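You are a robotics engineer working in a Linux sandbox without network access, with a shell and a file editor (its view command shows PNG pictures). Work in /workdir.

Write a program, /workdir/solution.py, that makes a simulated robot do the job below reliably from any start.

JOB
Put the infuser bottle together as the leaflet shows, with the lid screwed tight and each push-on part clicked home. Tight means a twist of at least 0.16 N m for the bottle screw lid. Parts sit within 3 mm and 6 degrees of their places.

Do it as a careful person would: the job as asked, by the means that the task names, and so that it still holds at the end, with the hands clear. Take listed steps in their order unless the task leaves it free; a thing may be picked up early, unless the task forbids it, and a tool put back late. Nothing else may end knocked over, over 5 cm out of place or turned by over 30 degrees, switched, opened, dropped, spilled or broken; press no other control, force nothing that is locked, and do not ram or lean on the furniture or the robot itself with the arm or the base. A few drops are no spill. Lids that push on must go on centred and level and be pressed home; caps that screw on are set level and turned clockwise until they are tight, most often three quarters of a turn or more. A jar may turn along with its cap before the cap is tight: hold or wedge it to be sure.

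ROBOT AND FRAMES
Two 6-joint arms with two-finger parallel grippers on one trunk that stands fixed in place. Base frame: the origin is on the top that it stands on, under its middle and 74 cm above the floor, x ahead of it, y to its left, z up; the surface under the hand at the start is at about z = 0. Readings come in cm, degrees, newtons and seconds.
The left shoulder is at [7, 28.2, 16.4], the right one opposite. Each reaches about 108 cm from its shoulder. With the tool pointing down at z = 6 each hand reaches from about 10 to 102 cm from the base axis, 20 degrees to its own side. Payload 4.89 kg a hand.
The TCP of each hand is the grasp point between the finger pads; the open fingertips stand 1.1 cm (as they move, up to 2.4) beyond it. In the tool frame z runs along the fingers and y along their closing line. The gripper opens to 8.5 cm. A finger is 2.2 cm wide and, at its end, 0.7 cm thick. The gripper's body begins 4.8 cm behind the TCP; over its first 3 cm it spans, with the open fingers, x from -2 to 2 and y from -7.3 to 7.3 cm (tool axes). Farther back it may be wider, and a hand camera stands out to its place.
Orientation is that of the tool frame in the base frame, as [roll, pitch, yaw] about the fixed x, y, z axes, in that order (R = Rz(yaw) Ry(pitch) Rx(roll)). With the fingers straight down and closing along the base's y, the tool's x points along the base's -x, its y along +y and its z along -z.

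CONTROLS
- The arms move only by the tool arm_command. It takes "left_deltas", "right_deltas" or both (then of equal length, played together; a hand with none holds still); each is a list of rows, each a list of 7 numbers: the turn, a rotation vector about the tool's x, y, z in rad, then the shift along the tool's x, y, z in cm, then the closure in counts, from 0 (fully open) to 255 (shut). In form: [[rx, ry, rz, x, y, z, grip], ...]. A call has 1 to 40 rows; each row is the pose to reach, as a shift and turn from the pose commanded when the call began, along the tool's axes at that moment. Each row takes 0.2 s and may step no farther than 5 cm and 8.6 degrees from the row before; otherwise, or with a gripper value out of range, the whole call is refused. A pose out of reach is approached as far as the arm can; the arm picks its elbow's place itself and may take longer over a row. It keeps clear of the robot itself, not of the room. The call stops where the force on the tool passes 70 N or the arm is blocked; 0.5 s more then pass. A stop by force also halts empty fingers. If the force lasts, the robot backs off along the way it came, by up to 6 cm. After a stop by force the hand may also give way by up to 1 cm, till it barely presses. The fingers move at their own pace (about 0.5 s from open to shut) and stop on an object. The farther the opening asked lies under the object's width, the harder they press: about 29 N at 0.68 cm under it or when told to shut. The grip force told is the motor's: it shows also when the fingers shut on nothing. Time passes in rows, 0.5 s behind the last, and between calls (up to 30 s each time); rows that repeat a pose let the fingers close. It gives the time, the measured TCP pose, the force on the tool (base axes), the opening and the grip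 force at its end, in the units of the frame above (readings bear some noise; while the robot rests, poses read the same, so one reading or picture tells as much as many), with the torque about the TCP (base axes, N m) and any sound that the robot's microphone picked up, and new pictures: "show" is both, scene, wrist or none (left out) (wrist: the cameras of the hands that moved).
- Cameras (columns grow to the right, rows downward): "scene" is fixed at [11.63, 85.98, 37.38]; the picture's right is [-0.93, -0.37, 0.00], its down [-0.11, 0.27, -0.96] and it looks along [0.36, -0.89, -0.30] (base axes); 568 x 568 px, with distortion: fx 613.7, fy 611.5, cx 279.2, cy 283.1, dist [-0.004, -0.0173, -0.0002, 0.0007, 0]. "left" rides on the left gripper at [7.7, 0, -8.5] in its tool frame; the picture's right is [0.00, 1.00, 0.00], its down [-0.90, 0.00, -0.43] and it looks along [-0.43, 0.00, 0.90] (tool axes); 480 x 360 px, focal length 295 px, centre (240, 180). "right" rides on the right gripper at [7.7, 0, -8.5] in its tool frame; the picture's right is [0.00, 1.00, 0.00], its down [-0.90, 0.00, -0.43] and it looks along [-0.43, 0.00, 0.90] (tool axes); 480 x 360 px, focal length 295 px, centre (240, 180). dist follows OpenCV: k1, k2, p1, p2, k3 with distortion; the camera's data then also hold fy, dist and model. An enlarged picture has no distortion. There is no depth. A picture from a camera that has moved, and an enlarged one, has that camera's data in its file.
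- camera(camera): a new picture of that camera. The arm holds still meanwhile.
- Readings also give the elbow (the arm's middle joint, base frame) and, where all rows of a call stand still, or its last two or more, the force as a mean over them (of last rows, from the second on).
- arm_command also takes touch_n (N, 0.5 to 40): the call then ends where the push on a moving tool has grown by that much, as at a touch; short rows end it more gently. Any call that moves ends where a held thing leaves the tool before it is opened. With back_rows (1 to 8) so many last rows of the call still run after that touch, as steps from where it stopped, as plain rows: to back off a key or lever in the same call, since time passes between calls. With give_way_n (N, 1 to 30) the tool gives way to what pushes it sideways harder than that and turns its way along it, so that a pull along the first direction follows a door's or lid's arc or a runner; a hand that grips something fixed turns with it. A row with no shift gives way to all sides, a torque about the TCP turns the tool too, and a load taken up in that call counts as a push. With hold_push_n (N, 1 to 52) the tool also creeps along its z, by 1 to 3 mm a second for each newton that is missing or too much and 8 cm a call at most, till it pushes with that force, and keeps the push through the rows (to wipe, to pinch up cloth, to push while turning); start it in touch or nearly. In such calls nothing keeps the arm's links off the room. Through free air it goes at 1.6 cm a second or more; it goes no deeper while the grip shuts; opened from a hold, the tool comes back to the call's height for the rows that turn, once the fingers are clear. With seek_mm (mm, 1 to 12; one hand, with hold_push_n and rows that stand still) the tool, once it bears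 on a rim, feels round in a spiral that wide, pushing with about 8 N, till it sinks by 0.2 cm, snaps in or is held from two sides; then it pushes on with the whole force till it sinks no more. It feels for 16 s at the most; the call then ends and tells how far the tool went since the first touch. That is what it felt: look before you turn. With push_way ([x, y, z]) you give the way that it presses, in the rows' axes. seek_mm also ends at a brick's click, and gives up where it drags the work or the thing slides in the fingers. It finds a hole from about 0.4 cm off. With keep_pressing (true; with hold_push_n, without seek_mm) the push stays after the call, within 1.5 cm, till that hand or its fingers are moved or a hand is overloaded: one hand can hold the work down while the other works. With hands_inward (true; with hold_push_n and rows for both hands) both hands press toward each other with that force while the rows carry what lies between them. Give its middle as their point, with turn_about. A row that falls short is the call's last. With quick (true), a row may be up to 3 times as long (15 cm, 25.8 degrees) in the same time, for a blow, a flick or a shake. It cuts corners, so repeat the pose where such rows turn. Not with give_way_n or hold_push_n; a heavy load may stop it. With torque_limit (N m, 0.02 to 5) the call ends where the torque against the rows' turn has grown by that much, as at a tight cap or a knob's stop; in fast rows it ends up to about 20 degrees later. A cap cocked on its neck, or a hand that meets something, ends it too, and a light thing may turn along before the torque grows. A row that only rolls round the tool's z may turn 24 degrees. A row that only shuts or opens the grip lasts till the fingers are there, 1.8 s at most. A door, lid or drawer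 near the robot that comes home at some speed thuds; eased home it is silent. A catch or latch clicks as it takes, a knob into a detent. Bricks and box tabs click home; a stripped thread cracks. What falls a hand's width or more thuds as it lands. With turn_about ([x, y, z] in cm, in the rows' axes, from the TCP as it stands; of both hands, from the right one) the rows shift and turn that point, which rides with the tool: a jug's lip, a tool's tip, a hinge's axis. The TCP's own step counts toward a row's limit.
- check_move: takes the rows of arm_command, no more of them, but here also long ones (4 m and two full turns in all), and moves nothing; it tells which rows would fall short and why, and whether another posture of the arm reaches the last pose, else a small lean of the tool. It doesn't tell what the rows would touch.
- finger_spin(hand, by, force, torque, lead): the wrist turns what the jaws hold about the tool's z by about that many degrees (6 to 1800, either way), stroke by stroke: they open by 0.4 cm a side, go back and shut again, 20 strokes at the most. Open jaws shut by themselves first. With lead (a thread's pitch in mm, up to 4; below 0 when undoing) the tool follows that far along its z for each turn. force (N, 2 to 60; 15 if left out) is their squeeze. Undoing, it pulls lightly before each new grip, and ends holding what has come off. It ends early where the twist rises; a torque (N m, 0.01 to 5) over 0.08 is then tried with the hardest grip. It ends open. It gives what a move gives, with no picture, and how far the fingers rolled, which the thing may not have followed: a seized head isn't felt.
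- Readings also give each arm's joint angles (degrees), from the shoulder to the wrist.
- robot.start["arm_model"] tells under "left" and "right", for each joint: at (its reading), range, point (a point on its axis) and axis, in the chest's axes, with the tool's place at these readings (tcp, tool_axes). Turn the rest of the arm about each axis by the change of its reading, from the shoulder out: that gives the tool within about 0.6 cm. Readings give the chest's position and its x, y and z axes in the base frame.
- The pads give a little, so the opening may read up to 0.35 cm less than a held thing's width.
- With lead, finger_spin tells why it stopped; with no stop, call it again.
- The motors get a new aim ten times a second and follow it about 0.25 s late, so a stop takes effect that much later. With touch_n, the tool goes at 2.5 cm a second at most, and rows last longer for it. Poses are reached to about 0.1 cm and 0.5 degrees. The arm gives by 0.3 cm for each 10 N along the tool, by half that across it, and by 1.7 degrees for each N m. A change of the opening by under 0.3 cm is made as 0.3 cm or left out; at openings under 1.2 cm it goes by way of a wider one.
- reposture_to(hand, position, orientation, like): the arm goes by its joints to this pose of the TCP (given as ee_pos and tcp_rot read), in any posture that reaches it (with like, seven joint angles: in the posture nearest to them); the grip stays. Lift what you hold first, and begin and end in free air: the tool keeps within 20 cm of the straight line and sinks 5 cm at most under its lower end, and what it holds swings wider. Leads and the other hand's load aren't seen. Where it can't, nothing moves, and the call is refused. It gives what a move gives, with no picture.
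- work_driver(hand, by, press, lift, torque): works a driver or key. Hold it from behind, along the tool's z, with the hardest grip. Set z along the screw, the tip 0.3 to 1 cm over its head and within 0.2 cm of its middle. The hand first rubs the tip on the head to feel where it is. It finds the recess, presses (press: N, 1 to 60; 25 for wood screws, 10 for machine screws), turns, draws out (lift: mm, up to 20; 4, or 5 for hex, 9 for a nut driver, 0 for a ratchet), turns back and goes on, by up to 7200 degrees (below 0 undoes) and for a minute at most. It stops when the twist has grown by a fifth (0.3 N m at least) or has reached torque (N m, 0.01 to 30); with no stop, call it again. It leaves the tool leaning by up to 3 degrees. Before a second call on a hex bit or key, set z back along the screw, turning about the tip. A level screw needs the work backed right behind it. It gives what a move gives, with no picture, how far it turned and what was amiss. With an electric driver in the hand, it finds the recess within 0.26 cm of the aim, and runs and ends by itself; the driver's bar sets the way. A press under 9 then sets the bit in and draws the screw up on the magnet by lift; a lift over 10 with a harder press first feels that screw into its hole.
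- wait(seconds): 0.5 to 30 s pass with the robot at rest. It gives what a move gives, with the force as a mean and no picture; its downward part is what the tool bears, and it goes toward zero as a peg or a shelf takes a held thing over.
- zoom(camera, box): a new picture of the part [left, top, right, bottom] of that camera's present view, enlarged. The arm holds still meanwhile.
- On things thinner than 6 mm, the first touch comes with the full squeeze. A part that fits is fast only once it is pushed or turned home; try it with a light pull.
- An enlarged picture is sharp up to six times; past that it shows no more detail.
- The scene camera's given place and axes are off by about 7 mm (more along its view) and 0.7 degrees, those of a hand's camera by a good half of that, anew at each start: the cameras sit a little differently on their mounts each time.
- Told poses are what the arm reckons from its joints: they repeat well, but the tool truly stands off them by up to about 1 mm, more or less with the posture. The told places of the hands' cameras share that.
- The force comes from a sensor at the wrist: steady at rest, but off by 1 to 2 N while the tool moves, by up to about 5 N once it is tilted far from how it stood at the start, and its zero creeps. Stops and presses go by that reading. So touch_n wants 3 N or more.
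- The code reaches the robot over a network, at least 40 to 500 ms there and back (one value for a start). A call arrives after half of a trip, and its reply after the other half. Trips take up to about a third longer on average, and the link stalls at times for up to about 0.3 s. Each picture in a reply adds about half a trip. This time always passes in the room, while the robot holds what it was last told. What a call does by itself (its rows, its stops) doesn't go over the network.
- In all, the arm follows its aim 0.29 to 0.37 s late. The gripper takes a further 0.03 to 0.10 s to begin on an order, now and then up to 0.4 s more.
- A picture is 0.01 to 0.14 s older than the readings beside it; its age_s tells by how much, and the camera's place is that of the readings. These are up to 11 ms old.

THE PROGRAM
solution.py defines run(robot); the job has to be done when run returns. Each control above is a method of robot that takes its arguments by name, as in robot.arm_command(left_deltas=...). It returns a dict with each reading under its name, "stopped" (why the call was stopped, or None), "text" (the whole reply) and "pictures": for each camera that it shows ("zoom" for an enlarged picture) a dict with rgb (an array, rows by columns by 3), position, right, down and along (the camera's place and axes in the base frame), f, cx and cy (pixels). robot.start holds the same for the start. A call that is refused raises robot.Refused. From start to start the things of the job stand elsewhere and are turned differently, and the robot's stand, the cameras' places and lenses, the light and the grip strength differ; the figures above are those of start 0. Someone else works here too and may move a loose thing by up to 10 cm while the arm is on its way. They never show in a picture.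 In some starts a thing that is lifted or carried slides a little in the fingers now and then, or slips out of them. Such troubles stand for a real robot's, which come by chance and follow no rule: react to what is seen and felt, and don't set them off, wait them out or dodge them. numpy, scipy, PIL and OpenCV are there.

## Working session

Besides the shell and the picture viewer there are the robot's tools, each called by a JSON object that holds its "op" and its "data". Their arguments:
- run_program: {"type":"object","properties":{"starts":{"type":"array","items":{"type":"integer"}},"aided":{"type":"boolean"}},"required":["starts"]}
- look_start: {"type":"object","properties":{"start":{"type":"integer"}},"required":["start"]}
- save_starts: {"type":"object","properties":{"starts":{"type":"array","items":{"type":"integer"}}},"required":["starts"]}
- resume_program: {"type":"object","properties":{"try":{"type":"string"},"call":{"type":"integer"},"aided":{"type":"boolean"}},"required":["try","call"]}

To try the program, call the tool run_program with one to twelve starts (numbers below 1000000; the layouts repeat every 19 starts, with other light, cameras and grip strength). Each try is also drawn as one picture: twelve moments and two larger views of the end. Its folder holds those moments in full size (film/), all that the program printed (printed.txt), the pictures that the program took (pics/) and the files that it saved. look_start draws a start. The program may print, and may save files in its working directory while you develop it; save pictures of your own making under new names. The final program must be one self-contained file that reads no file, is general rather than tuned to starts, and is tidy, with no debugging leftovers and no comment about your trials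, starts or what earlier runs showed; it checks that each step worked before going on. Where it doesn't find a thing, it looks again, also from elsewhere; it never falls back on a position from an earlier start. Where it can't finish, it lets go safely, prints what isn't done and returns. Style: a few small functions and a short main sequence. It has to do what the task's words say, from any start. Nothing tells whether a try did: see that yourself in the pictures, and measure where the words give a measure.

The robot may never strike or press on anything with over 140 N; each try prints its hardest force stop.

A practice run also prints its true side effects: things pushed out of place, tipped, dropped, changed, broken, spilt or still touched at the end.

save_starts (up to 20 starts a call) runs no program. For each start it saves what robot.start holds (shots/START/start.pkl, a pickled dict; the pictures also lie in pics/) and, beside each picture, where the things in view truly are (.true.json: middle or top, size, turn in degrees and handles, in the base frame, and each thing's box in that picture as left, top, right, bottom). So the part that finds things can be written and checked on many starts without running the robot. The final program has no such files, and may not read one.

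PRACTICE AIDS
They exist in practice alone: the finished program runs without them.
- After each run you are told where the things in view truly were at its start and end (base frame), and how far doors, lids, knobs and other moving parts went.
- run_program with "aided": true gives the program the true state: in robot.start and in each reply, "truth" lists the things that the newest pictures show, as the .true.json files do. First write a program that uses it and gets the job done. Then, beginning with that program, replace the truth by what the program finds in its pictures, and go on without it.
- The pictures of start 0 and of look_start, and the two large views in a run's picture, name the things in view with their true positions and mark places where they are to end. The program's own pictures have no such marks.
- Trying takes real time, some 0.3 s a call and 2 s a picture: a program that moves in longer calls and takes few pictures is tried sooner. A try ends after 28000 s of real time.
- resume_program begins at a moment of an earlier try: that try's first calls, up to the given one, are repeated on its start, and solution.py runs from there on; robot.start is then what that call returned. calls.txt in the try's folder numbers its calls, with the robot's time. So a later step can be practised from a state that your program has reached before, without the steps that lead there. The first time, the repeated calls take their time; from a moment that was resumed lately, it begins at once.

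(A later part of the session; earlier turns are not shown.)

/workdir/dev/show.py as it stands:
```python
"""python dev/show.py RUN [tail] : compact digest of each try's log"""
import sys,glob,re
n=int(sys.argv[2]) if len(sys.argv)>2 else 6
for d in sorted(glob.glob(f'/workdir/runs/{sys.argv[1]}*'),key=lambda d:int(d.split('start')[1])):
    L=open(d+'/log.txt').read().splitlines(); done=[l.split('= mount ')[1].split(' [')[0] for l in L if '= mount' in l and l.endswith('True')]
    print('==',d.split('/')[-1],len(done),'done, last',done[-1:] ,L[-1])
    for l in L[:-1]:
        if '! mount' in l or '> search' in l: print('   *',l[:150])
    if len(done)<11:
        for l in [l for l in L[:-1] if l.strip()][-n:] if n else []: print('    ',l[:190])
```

```bash
cd /workdir && python dev/show.py 030 0; for s in 0 12; do grep -h "= check_load\|= is_seated\|handle\|plan_grasp\|identify \(body\|spout\)" runs/030_start$s/log.txt | cut -c1-150; done | grep -v "plan_grasp \(sleeve\|basket\|ice\|stop\|strain\|lid\|cap\)"; sed -n '/> carry_over spout/,$p' runs/030_start12/log.txt | grep -v "fit " | cut -c1-170
```

```text
== 030_start0 11 done, last ['cap'] [687 926s] END cpu 67
== 030_start1 1 done, last ['body'] [735 959s] END cpu 150
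   * [50 63s] > search boot
   * [225 348s] ! mount the sleeve does not sit right
   * [255 380s]   > search sleeve
   * [321 466s] ! mount the sleeve is not to be seen
   * [351 498s]   > search sleeve
   * [417 582s] ! mount the sleeve is not to be seen
   * [447 613s]   > search sleeve
   * [513 699s] ! mount the sleeve is not to be seen
   * [543 730s]   > search sleeve
   * [609 814s] ! mount the sleeve is not to be seen
   * [639 845s]   > search sleeve
   * [705 928s] ! mount the sleeve is not to be seen
== 030_start2 3 done, last ['carry loop'] [458 644s] END cpu 161
   * [248 326s] ! mount no hand can get at the basket
   * [284 385s] ! mount no hand can get at the basket
   * [320 442s] ! mount no hand can get at the basket
   * [356 500s] ! mount no hand can get at the basket
   * [392 557s] ! mount no hand can get at the basket
   * [428 615s] ! mount no hand can get at the basket
== 030_start6 2 done, last ['sleeve'] [232 337s] END cpu 53
   * [229 326s] ! mount there is no room over the bottle for the carry loop
== 030_start10 8 done, last ['seal ring'] [11434 10410s]     l {'hold_push_n': 6, 'torque_limit': 0.15} p [28.53 -6.16 19.83] tip 17.80 w 5.49 F [2.2, 3.0, 4.3] Mz -0.13 j6 -175.5  
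== 030_start12 11 done, last ['cap'] [704 861s] END cpu 72
[32 30s] = identify body [45.3   6.35  3.19] tilt 89.0 err [-0.2  -0.45 -0.31] true tilt 90 az -116 true yaw 65.0 -> True
[70 85s] = identify body [45.5   6.67  3.35] tilt 86.8 err [ 0.   -0.13 -0.15] true tilt 90 az -117 true yaw 65.0 -> True
[70 85s]  handle -90.0 true -90.0
[70 85s] = identify spout [ 20.64 -13.92   1.49] tilt 1.2 err [ 0.04 -0.02  0.09] true tilt 0 -> True
[76 121s]   = identify body [45.55  6.76  3.41] tilt 89.7 err [ 0.05 -0.04 -0.09] true tilt 90 az 63 true yaw 65.0 -> True
[78 121s]   = plan_grasp body [45.55  6.76  3.41] tilt 89.7 err [ 0.05 -0.04 -0.09] true tilt 90 az 63 true yaw 65.0 -> ('left', (180, -45, 10.5))
[98 155s]   = check_load body [34.52 22.23  9.99] tilt 0.3 err [ 0.02  0.03 -0.01] true tilt 1 -> 
[110 171s]   = plan_grasp body [34.51 22.27  8.4 ] tilt 0.0 err [ 0.01  0.07 -1.6 ] true tilt 1 -> ('left', (345, 0, 10.5))
[135 199s]   = check_load body [33.46  4.05 12.97] tilt 0.2 err [ 0.06 -0.05 -0.03] true tilt 0 -> 
[151 224s]  = is_seated body [33.48  4.1   8.85] tilt 0.3 err [0.08 0.   0.05] true tilt 0 -> True
[178 250s]   = check_load sleeve [33.49  4.08 21.  ] tilt 0.3 err [-0.01 -0.02  0.  ] true tilt 1 -> 
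[195 274s]  = is_seated sleeve [33.5   4.07  5.77] tilt 0.8 err [ 0.   -0.03 -0.03] true tilt 0 -> True
[199 278s]   = plan_grasp carry loop [28.97 33.76  1.81] tilt 0.5 err [-0.03  0.06 -0.09] true tilt 0 yaw -90.0 true -90.0 -> ('right', (150, 0, 0.45)
[225 309s]   = check_load carry loop [33.39  4.12 18.84] tilt 0.0 err [-0.01  0.02 -0.06] true tilt 0 yaw -90.0 true -90.0 -> 
[225 309s]   handle -89.5 true -90.0
[239 327s]   handle -90.5 true -90.0
[239 327s]  = is_seated carry loop [33.43  4.   14.35] tilt 0.7 err [ 0.03 -0.1   0.05] true tilt 0 yaw -90.5 true -90.0 -> True
[267 356s]   = check_load basket [33.43  4.05 23.4 ] tilt 0.0 err [ 0.03 -0.05  0.  ] true tilt 0 -> 
[283 386s]  = is_seated basket [33.39  4.04 12.64] tilt 0.1 err [-0.01  0.04 -0.06] true tilt 0 -> True
[309 408s]   = check_load ice stick [33.39  4.05 23.53] tilt 0.1 err [-0.01 -0.05 -0.07] true tilt 0 -> 
[324 434s]  = is_seated ice stick [33.45  3.93 11.99] tilt 2.8 err [ 0.15 -0.17 -0.11] true tilt 0 -> True
[356 467s]   = check_load stopper [33.46  3.96 20.65] tilt 0.1 err [ 0.06 -0.14 -0.05] true tilt 2 -> 
[382 505s]  = is_seated stopper [33.36  4.07 16.4 ] tilt 0.1 err [ 0.06 -0.03  0.  ] true tilt 0 -> True
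[411 531s]   = check_load strainer [33.3   4.16 20.57] tilt 0.5 err [-0.   -0.04 -0.03] true tilt 1 -> 
[430 557s]  = is_seated strainer [33.48  4.01 17.88] tilt 0.1 err [-0.02 -0.09 -0.02] true tilt 0 -> True
[432 557s]   = plan_grasp seal ring [29.   -8.01  2.12] tilt 0.6 err [-0.   -0.01  0.12] true tilt 0 -> ('right', (60, 0, np.float64(0.235)))
[459 585s]   = check_load seal ring [33.45  3.98 21.14] tilt 0.1 err [-0.05 -0.02 -0.16] true tilt 1 -> 
[473 602s]  = is_seated seal ring [33.47  4.01 16.86] tilt 0.9 err [-0.03 -0.09 -0.04] true tilt 0 -> True
[507 651s]   = check_load lid [33.56  3.98 23.26] tilt 0.2 err [ 0.06 -0.02 -0.04] true tilt 0 -> 
[597 814s]  = is_seated lid [33.59  4.05 17.11] tilt 1.4 err [ 0.09 -0.05 -0.09] true tilt 0 -> True
[605 827s]   = plan_grasp spout [ 20.64 -13.92   1.49] tilt 1.2 err [ 0.04 -0.02  0.09] true tilt 0 -> ('right', (30, 0, 2.3))
[626 850s]   = check_load spout [33.58  4.05 23.  ] tilt 0.1 err [-0.02 -0.05  0.1 ] true tilt 1 -> 
[643 874s]  = is_seated spout [33.54  4.1  20.35] tilt 0.1 err [ 0.04 -0.1   0.05] true tilt 0 -> True
[670 900s]   = check_load cap [33.55  4.07 24.97] tilt 0.4 err [ 0.05 -0.03 -0.03] true tilt 0 -> 
[685 921s]  = is_seated cap [33.57  4.14 20.99] tilt 1.5 err [ 0.07 -0.06 -0.01] true tilt 0 -> True
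[32 28s] = identify body [38.79 10.14  3.52] tilt 93.0 err [ 0.49 -0.06  0.02] true tilt 90 az 68 true yaw 69.0 -> True
[70 82s] = identify body [38.22 10.22  3.43] tilt 90.9 err [-0.08  0.02 -0.07] true tilt 90 az 66 true yaw 69.0 -> True
[70 82s]  handle -89.5 true -90.0
[70 82s] = identify spout [ 16.06 -36.3    2.35] tilt 0.3 err [-0.04  0.    0.05] true tilt 0 -> True
[76 116s]   = identify body [38.33 10.25  3.39] tilt 89.6 err [ 0.03  0.05 -0.11] true tilt 90 az 67 true yaw 69.0 -> True
[78 116s]   = plan_grasp body [38.33 10.25  3.39] tilt 89.6 err [ 0.03  0.05 -0.11] true tilt 90 az 67 true yaw 69.0 -> ('left', (180, -45, 10.5))
[96 145s]   = check_load body [34.95  6.94 10.05] tilt 0.2 err [0.05 0.14 0.05] true tilt 1 -> 
[108 160s]   = plan_grasp body [34.98  6.95  8.4 ] tilt 0.0 err [ 0.08  0.15 -1.6 ] true tilt 1 -> ('left', (315, 0, 10.5))
[133 187s]   = check_load body [ 23.54 -10.99  12.97] tilt 0.2 err [-0.06  0.11  0.07] true tilt 0 -> 
[151 212s]  = is_seated body [ 23.6  -11.15   8.89] tilt 0.4 err [ 0.   -0.05  0.09] true tilt 0 -> True
[181 241s]   = check_load sleeve [ 23.58 -11.17  20.96] tilt 0.3 err [-0.02 -0.07 -0.04] true tilt 0 -> 
[194 260s]  = is_seated sleeve [ 23.51 -11.18   5.83] tilt 0.1 err [ 0.01 -0.08  0.03] true tilt 0 -> True
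[198 263s]   = plan_grasp carry loop [18.96 18.71  2.01] tilt 0.5 err [-0.04  0.01  0.11] true tilt 0 yaw -89.5 true -90.0 -> ('left', (15, 0, 0.45))
[223 288s]   = check_load carry loop [ 23.54 -11.14  18.8 ] tilt 0.4 err [-0.06 -0.04 -0.  ] true tilt 1 yaw -89.5 true -90.0 -> 
[223 288s]   handle -90.0 true -90.0
[235 303s]   handle -90.5 true -90.0
[235 303s]  = is_seated carry loop [ 23.63 -11.1   14.41] tilt 1.1 err [ 0.03 -0.    0.11] true tilt 0 yaw -90.5 true -90.0 -> True
[264 329s]   = check_load basket [ 23.59 -11.13  23.35] tilt 0.1 err [-0.01 -0.03 -0.05] true tilt 0 -> 
[280 357s]  = is_seated basket [ 23.56 -11.17  12.73] tilt 0.1 err [-0.04  0.03  0.03] true tilt 0 -> True
[310 382s]   = check_load ice stick [ 23.54 -11.07  23.45] tilt 0.3 err [-0.06  0.03 -0.05] true tilt 1 -> 
[323 406s]  = is_seated ice stick [ 23.69 -11.5   11.95] tilt 0.7 err [-0.01  0.   -0.15] true tilt 0 -> True
[365 434s]   = check_load stopper [ 23.64 -11.52  20.68] tilt 0.0 err [0.04 0.08 0.08] true tilt 0 -> 
[389 467s]  = is_seated stopper [ 23.71 -11.45  16.44] tilt 0.3 err [0.01 0.05 0.04] true tilt 0 -> True
[420 496s]   = check_load strainer [ 23.56 -11.08  20.6 ] tilt 0.3 err [-0.04 -0.08 -0.  ] true tilt 0 -> 
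[439 520s]  = is_seated strainer [ 23.68 -11.13  17.88] tilt 0.6 err [-0.02 -0.03 -0.02] true tilt 0 -> True
[441 520s]   = plan_grasp seal ring [ 18.93 -22.99   1.92] tilt 0.1 err [-0.07  0.01 -0.08] true tilt 0 -> ('right', (60, -4, np.float64(0.235)))
[465 543s]   = check_load seal ring [ 23.67 -11.15  21.15] tilt 0.5 err [-0.03 -0.05 -0.05] true tilt 0 -> 
[480 560s]  = is_seated seal ring [ 23.7  -11.17  16.89] tilt 0.7 err [-0.   -0.07 -0.01] true tilt 0 -> True
[514 608s]   = check_load lid [ 23.63 -11.05  23.23] tilt 0.3 err [ 0.03 -0.05 -0.07] true tilt 0 -> 
[551 688s]  = is_seated lid [ 23.58 -11.09  17.15] tilt 1.8 err [ 0.08 -0.09 -0.05] true tilt 0 -> True
[579 713s]   = plan_grasp spout [ 16.06 -36.3    2.35] tilt 0.3 err [-0.04  0.    0.05] true tilt 0 -> ('right', (15, -35, 2.3))
[599 738s]   = check_load spout [ 28.97 -35.02   3.87] tilt 0.1 err [-0.03 -0.02  0.17] true tilt 1 -> 
[611 752s]   = plan_grasp spout [ 29.06 -35.     2.25] tilt 0.0 err [ 0.06 -0.   -1.46] true tilt 1 -> ('right', (0, 0, 2.3))
[636 775s]   = check_load spout [ 23.57 -11.15  23.08] tilt 0.3 err [-0.03 -0.05  0.08] true tilt 0 -> 
[655 800s]  = is_seated spout [ 23.6  -11.05  20.35] tilt 0.3 err [-0.   -0.05  0.05] true tilt 0 -> True
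[685 832s]   = check_load cap [ 23.47 -11.08  24.95] tilt 0.3 err [-0.03  0.02 -0.05] true tilt 0 -> 
[702 854s]  = is_seated cap [ 23.64 -11.02  21.07] tilt 0.6 err [ 0.04 -0.02  0.07] true tilt 0 -> True
[626 768s]  > carry_over spout right
[636 775s]   = check_load spout [ 23.57 -11.15  23.08] tilt 0.3 err [-0.03 -0.05  0.08] true tilt 0 -> 
[639 780s]  > lower spout right
[643 786s]     r {'touch_n': 4} p [ 23.49 -11.09  23.01] tip 20.56 w 1.44 F [0.0, -0.8, 1.0] Mz 0.0 j6 -22.1 stopped in row 12 (right hand): the force on the tool change 
[644 788s]    r {'hold_push_n': 14} p [ 23.59 -11.08  22.96] tip 20.51 w 1.44 F [-0.5, -0.8, 13.5] Mz 0.0 j6 -22.1  
[645 791s]    r {'hold_push_n': 22} p [ 23.66 -11.02  22.8 ] tip 20.35 w 1.44 F [-0.8, -1.3, 22.1] Mz 0.02 j6 -22.2  snap
[646 793s]    r {'grip': 2.2, 'gf': 0.1} p [ 23.65 -11.01  22.84] tip 20.41 w 2.24 F [0.2, -0.6, 0.2] Mz -0.01 j6 -22.2  
[655 800s]  = is_seated spout [ 23.6  -11.05  20.35] tilt 0.3 err [-0.   -0.05  0.05] true tilt 0 -> True
[655 800s] = mount spout [ 23.6  -11.05  20.24] tilt 0.0 err [-0.   -0.05 -0.06] true tilt 0 -> True
[655 800s]  > approach cap
[659 804s]   = plan_grasp cap [ 33.38 -12.63   2.13] tilt 1.3 err [-0.02 -0.03  0.03] true tilt 0 -> ('left', (195, 4, np.float64(1.14)))
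[665 813s]  > pick cap
[669 818s]     l {'touch_n': 4} p [ 33.57 -12.59   4.64] tip 2.31 w 3.55 F [1.1, 0.3, 0.6] Mz 0.03 j6 -116.1  
[672 822s]     l {'grip': 1.3, 'gf': 27.9} p [ 33.59 -12.57   4.63] tip 2.21 w 2.27 F [0.6, 0.3, 0.6] Mz 0.03 j6 -116.1  
[675 825s]  > carry_over cap left
[685 832s]   = check_load cap [ 23.47 -11.08  24.95] tilt 0.3 err [-0.03  0.02 -0.05] true tilt 0 -> 
[688 836s]  > lower cap left
[692 844s]     l {'touch_n': 4} p [ 23.83 -10.98  23.67] tip 21.25 w 2.27 F [0.4, 0.0, 1.8] Mz 0.04 j6 -109.3 stopped in row 21 (left hand): the force on the tool changed
[693 847s]    l {'hold_push_n': 14} p [ 23.78 -11.    23.53] tip 21.11 w 2.27 F [0.3, 0.4, 12.9] Mz 0.02 j6 -109.3  snap
[694 849s]    l {'grip': 3.1, 'gf': 0.0} p [ 23.78 -11.    23.55] tip 21.18 w 3.07 F [0.6, 0.0, 0.8] Mz 0.02 j6 -109.3  
[702 854s]  = is_seated cap [ 23.64 -11.02  21.07] tilt 0.6 err [ 0.04 -0.02  0.07] true tilt 0 -> True
[702 854s] = mount cap [ 23.64 -11.02  20.9 ] tilt 0.0 err [ 0.04 -0.02 -0.1 ] true tilt 0 -> True
[704 861s] END cpu 72
```

View /workdir/runs/030_start12/film.png

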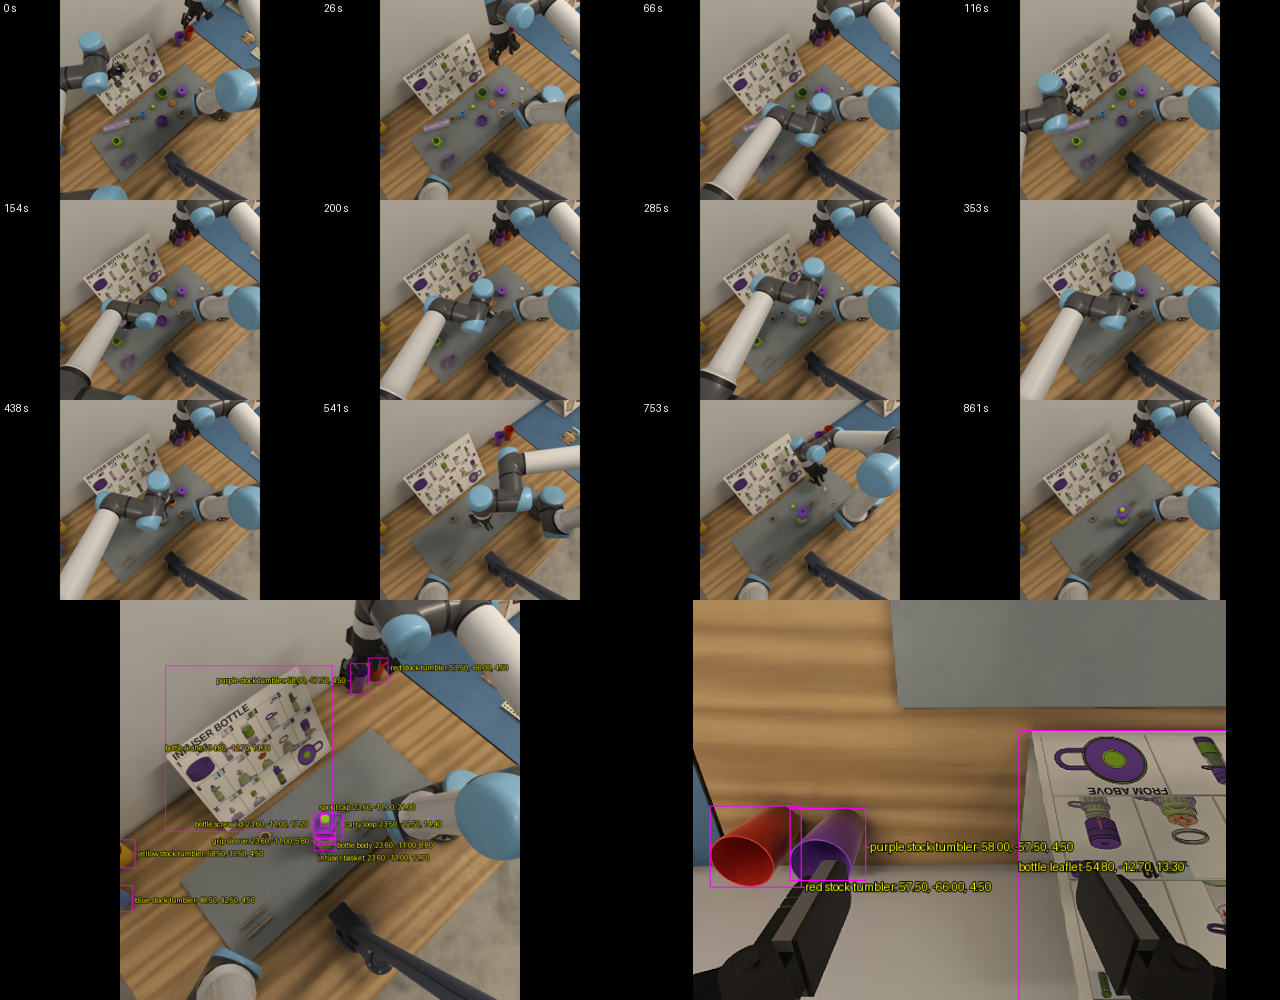

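```bash
cd /workdir && for s in 12 0; do sed -n '/> pick ice/,/= mount ice/p' runs/030_start$s/log.txt | grep -v "fit approach" | awk '!/locate/||++n%4==0' | cut -c1-170; done; sed -n '/> lower lid/,/> screw/p' runs/030_start{0,12}/log.txt | cut -c1-130; sed -n '/> screw/,/= mount lid/p' runs/030_start0/log.txt | cut -c1-150 | awk 'NR<6||NR%4==0'
```

```text
[288 362s]  > pick ice stick
[292 367s]     l {'touch_n': 4} p [32.65 -4.48 10.49] tip 8.15 w 3.39 F [0.2, -0.5, 0.9] Mz 0.03 j6 -14.5  
[296 372s]     l {'grip': 2.5, 'gf': 0.2} p [32.72 -4.4  10.51] tip 8.10 w 2.53 F [-0.2, -0.2, 0.7] Mz 0.0 j6 -14.3  
[297 373s]     l {'grip': 1.73, 'gf': 15.7} p [32.72 -4.4  10.51] tip 8.08 w 2.21 F [0.2, -0.3, 0.8] Mz 0.01 j6 -14.3  
[300 377s]  > carry_over ice stick left
[309 382s]   fit locate_bottle basket [60, 61, 62] score 0.53 moved [0.   0.   0.02] [ 23.56 -11.19  12.72] tilt 0.0 err [-0.04  0.01  0.02] true tilt 0
[310 382s]    fit check_load ice stick [63] score 0.49 moved [ 0.04 -0.01 -0.03] [ 23.57 -11.08  23.43] tilt 0.3 err [-0.03  0.02 -0.07] true tilt 1
[310 382s]    fit check_load ice stick [63] score 0.52 moved [ 0.05 -0.08 -0.16] [ 23.59 -11.15  23.29] tilt 0.9 err [-0.01 -0.05 -0.21] true tilt 1
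[310 382s]   = check_load ice stick [ 23.54 -11.07  23.45] tilt 0.3 err [-0.06  0.03 -0.05] true tilt 1 -> 
[311 385s]  > lower ice stick left
[313 395s]     l {'touch_n': 4} p [ 23.54 -11.14  22.14] tip 19.71 w 2.21 F [0.1, 0.2, 0.5] Mz 0.03 j6 -16.9  
[314 398s]     l {'touch_n': 4} p [ 23.62 -11.11  20.04] tip 17.61 w 2.21 F [0.2, 0.3, 0.4] Mz 0.02 j6 -17.0  
[315 400s]    l {'grip': 2.1, 'gf': 0.1} p [ 23.62 -11.11  20.03] tip 17.60 w 2.11 F [0.4, 0.0, 0.5] Mz 0.02 j6 -17.0  
[316 401s]    l {'grip': 2.4, 'gf': 0.1} p [ 23.62 -11.11  20.03] tip 17.61 w 2.4 F [0.3, 0.3, 0.5] Mz 0.02 j6 -17.0  
[323 406s]   fit is_seated ice stick [64, 65] score 0.37 moved [ 0.13 -0.31 -0.09] [ 23.69 -11.5   11.95] tilt 0.7 err [-0.01  0.   -0.15] true tilt 0
[323 406s]  = is_seated ice stick [ 23.69 -11.5   11.95] tilt 0.7 err [-0.01  0.   -0.15] true tilt 0 -> True
[323 406s] = mount ice stick [ 23.69 -11.5   12.04] tilt 0.0 err [-0.01  0.   -0.06] true tilt 0 -> True
[291 390s]  > pick ice stick
[295 396s]     l {'touch_n': 4} p [39.46  4.95 10.38] tip 8.04 w 3.44 F [0.0, -0.3, 0.1] Mz 0.0 j6 2.4  
[297 399s]     l {'grip': 2.5, 'gf': 0.0} p [39.44  4.94 10.37] tip 7.96 w 2.55 F [0.1, -0.2, -0.1] Mz 0.01 j6 2.7  
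[298 400s]     l {'grip': 1.73, 'gf': 16.2} p [39.44  4.94 10.37] tip 7.94 w 2.21 F [0.2, 0.0, 0.3] Mz 0.01 j6 2.7  
[299 402s]  > carry_over ice stick left
[308 408s]   fit locate_bottle basket [60, 61, 62] score 0.46 moved [ 0.  0. -0.] [33.37  4.05 12.65] tilt 0.0 err [-0.03  0.05 -0.05] true tilt 0
[309 408s]    fit check_load ice stick [63] score 0.48 moved [ 0.   -0.01  0.04] [33.4   4.04 23.57] tilt 0.0 err [-0.   -0.06 -0.03] true tilt 0
[309 408s]    fit check_load ice stick [63] score 0.50 moved [ 0.05 -0.04 -0.05] [33.44  4.   23.48] tilt 0.4 err [ 0.04 -0.1  -0.12] true tilt 0
[309 408s]   = check_load ice stick [33.39  4.05 23.53] tilt 0.1 err [-0.01 -0.05 -0.07] true tilt 0 -> 
[310 410s]  > lower ice stick left
[312 420s]     l {'touch_n': 4} p [33.36  4.01 22.08] tip 19.65 w 2.21 F [0.1, -0.2, -0.3] Mz 0.01 j6 8.0  
[313 424s]     l {'touch_n': 4} p [33.32  4.1  20.05] tip 17.62 w 2.21 F [0.0, -0.3, -0.5] Mz 0.01 j6 7.9  
[314 426s]    l {'grip': 2.1, 'gf': 0.0} p [33.32  4.1  20.05] tip 17.62 w 2.13 F [0.2, 0.0, -0.1] Mz 0.01 j6 7.9  
[315 427s]    l {'grip': 2.4, 'gf': 0.0} p [33.32  4.11 20.04] tip 17.62 w 2.41 F [0.0, -0.1, 0.0] Mz 0.02 j6 7.9  
[324 434s]   fit is_seated ice stick [64, 65] score 0.54 moved [ 0.07 -0.12 -0.05] [33.45  3.93 11.99] tilt 2.8 err [ 0.15 -0.17 -0.11] true tilt 0
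[324 434s]  = is_seated ice stick [33.45  3.93 11.99] tilt 2.8 err [ 0.15 -0.17 -0.11] true tilt 0 -> True
[324 434s] = mount ice stick [33.45  3.93 12.04] tilt 0.0 err [ 0.15 -0.17 -0.06] true tilt 0 -> True
[509 655s]  > lower lid right
[511 662s]     r {'touch_n': 4} p [33.4   4.19 21.33] tip 19.30 w 5.49 F [0.7, 0.3, 1.8] Mz 0.01 j6 -150.2 stopped in row 22 (righ
[516 669s]     r {'touch_n': 4} p [33.43  4.14 21.34] tip 19.31 w 5.49 F [0.8, 0.4, 1.3] Mz 0.01 j6 -150.3 stopped in row 10 (righ
[519 674s]     r {'touch_n': 4} p [33.4   4.24 21.38] tip 19.35 w 5.49 F [1.0, 0.4, 0.6] Mz 0.01 j6 -150.2 stopped in row 10 (righ
[524 682s]     r {'touch_n': 4} p [33.27  4.11 21.34] tip 19.31 w 5.49 F [0.8, -0.2, 1.6] Mz 0.01 j6 -150.2 stopped in row 10 (rig
[531 692s]     r {'touch_n': 4} p [33.48  4.08 21.27] tip 19.24 w 5.49 F [1.0, -0.3, 1.6] Mz 0.01 j6 -150.4 stopped in row 10 (rig
[538 702s]     r {'touch_n': 4} p [33.52  4.16 21.35] tip 19.32 w 5.49 F [1.0, 0.0, 1.5] Mz 0.0 j6 -150.3 stopped in row 9 (right 
[545 711s]     r {'touch_n': 4} p [33.41  4.28 21.37] tip 19.34 w 5.49 F [0.4, 0.2, 1.2] Mz 0.0 j6 -150.2 stopped in row 10 (right
[550 719s]     r {'touch_n': 4} p [33.23  4.19 21.35] tip 19.32 w 5.49 F [0.5, -0.2, 1.6] Mz 0.01 j6 -150.1 stopped in row 10 (rig
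[555 726s]     r {'touch_n': 4} p [33.25  4.   21.37] tip 19.34 w 5.49 F [0.5, 0.2, 1.3] Mz 0.0 j6 -150.3 stopped in row 10 (right
[560 734s]     r {'touch_n': 4} p [33.43  3.97 21.25] tip 19.22 w 5.49 F [1.3, 0.2, 1.0] Mz 0.0 j6 -150.4 stopped in row 10 (right
[567 745s]     r {'touch_n': 4} p [33.52  4.04 19.87] tip 17.84 w 5.49 F [0.0, 0.5, 3.1] Mz 0.0 j6 -150.5  
[567 745s]  > screw_tight lid right
[517 612s]  > lower lid right
[521 622s]     r {'touch_n': 4} p [ 23.52 -11.1   19.95] tip 17.92 w 5.52 F [0.5, -0.3, 0.2] Mz 0.0 j6 -157.1 stopped in row 30 (r
[521 622s]  > screw_tight lid right
[567 745s]  > screw_tight lid right
[568 747s]     r {'hold_push_n': 6} p [33.52  4.06 19.86] tip 17.83 w 5.49 F [0.0, 0.1, 5.3] Mz -0.01 j6 -150.5  
[569 751s]     r {'hold_push_n': 6, 'torque_limit': 0.15} p [33.54  4.08 19.72] tip 17.69 w 5.49 F [-0.2, -0.5, 5.2] Mz 0.04 j6 -30.8  
[570 755s]     r {'hold_push_n': 6, 'torque_limit': 0.15} p [33.48  4.01 19.57] tip 17.54 w 5.49 F [-1.4, 0.1, 8.3] Mz 0.02 j6 89.2  
[571 758s]     r {'hold_push_n': 6, 'torque_limit': 0.15} p [33.52  4.07 19.49] tip 17.46 w 5.49 F [0.1, 1.1, 4.4] Mz 0.04 j6 168.2  
[576 773s]     r {'hold_push_n': 6} p [33.45  4.06 19.55] tip 17.53 w 5.57 F [0.5, -0.6, 5.0] Mz -0.01 j6 -164.7  
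[580 786s]     r {'grip': 6.6, 'gf': 0.0} p [33.47  4.01 19.17] tip 17.38 w 6.55 F [0.6, 0.2, 0.3] Mz 0.0 j6 168.3  
[586 804s]     r {'hold_push_n': 6} p [33.5   4.12 19.19] tip 17.18 w 5.6 F [0.1, -1.1, 5.2] Mz 0.22 j6 -108.3  
[597 814s]   fit is_seated lid [96, 97] score 0.54 moved [ 0.18 -0.05 -0.04] [33.59  4.05 17.11] tilt 1.4 err [ 0.09 -0.05 -0.09] true tilt 0
[600 820s]    l {'grip': 8.5, 'gf': 0.1} p [33.46  4.04 10.4 ] tip 9.26 w 8.48 F [1.5, -1.1, 3.1] Mz -0.11 j6 8.1  
```

```bash
cd /workdir && wc -l src/*.py && ls dev runs | head -100
```

```text
  159 src/1_kit.py
  201 src/2_sight.py
  110 src/3_find.py
  175 src/4_arm.py
   99 src/5_bench.py
  480 src/6_steps.py
 1224 total
dev:
build.py
collect.py
grid.py
hooks.py
kin.py
lib0.py
mont.py
off.py
profile.py
profile2.py
show.py
sub.py
trace.txt

runs:
002_start1
003_start0
004_start4
005_start10
006_start10
007_start10
008_start10
009_start10
010_start10
011_start10
012_start10
013_start10
014_start10
015_start10
016_start10
017_start10
018_start10
019_start10
020_start10
021_start10
022_start10
023_start10
024_start10
025_start1
025_start12
025_start13
025_start18
025_start2
025_start6
025_start8
025_start9
026_start0
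026_start10
026_start16
026_start8
027_start0
027_start10
027_start16
027_start2
027_start3
027_start8
028_start10
029_start8
030_start0
030_start1
030_start10
030_start12
030_start2
030_start6
```

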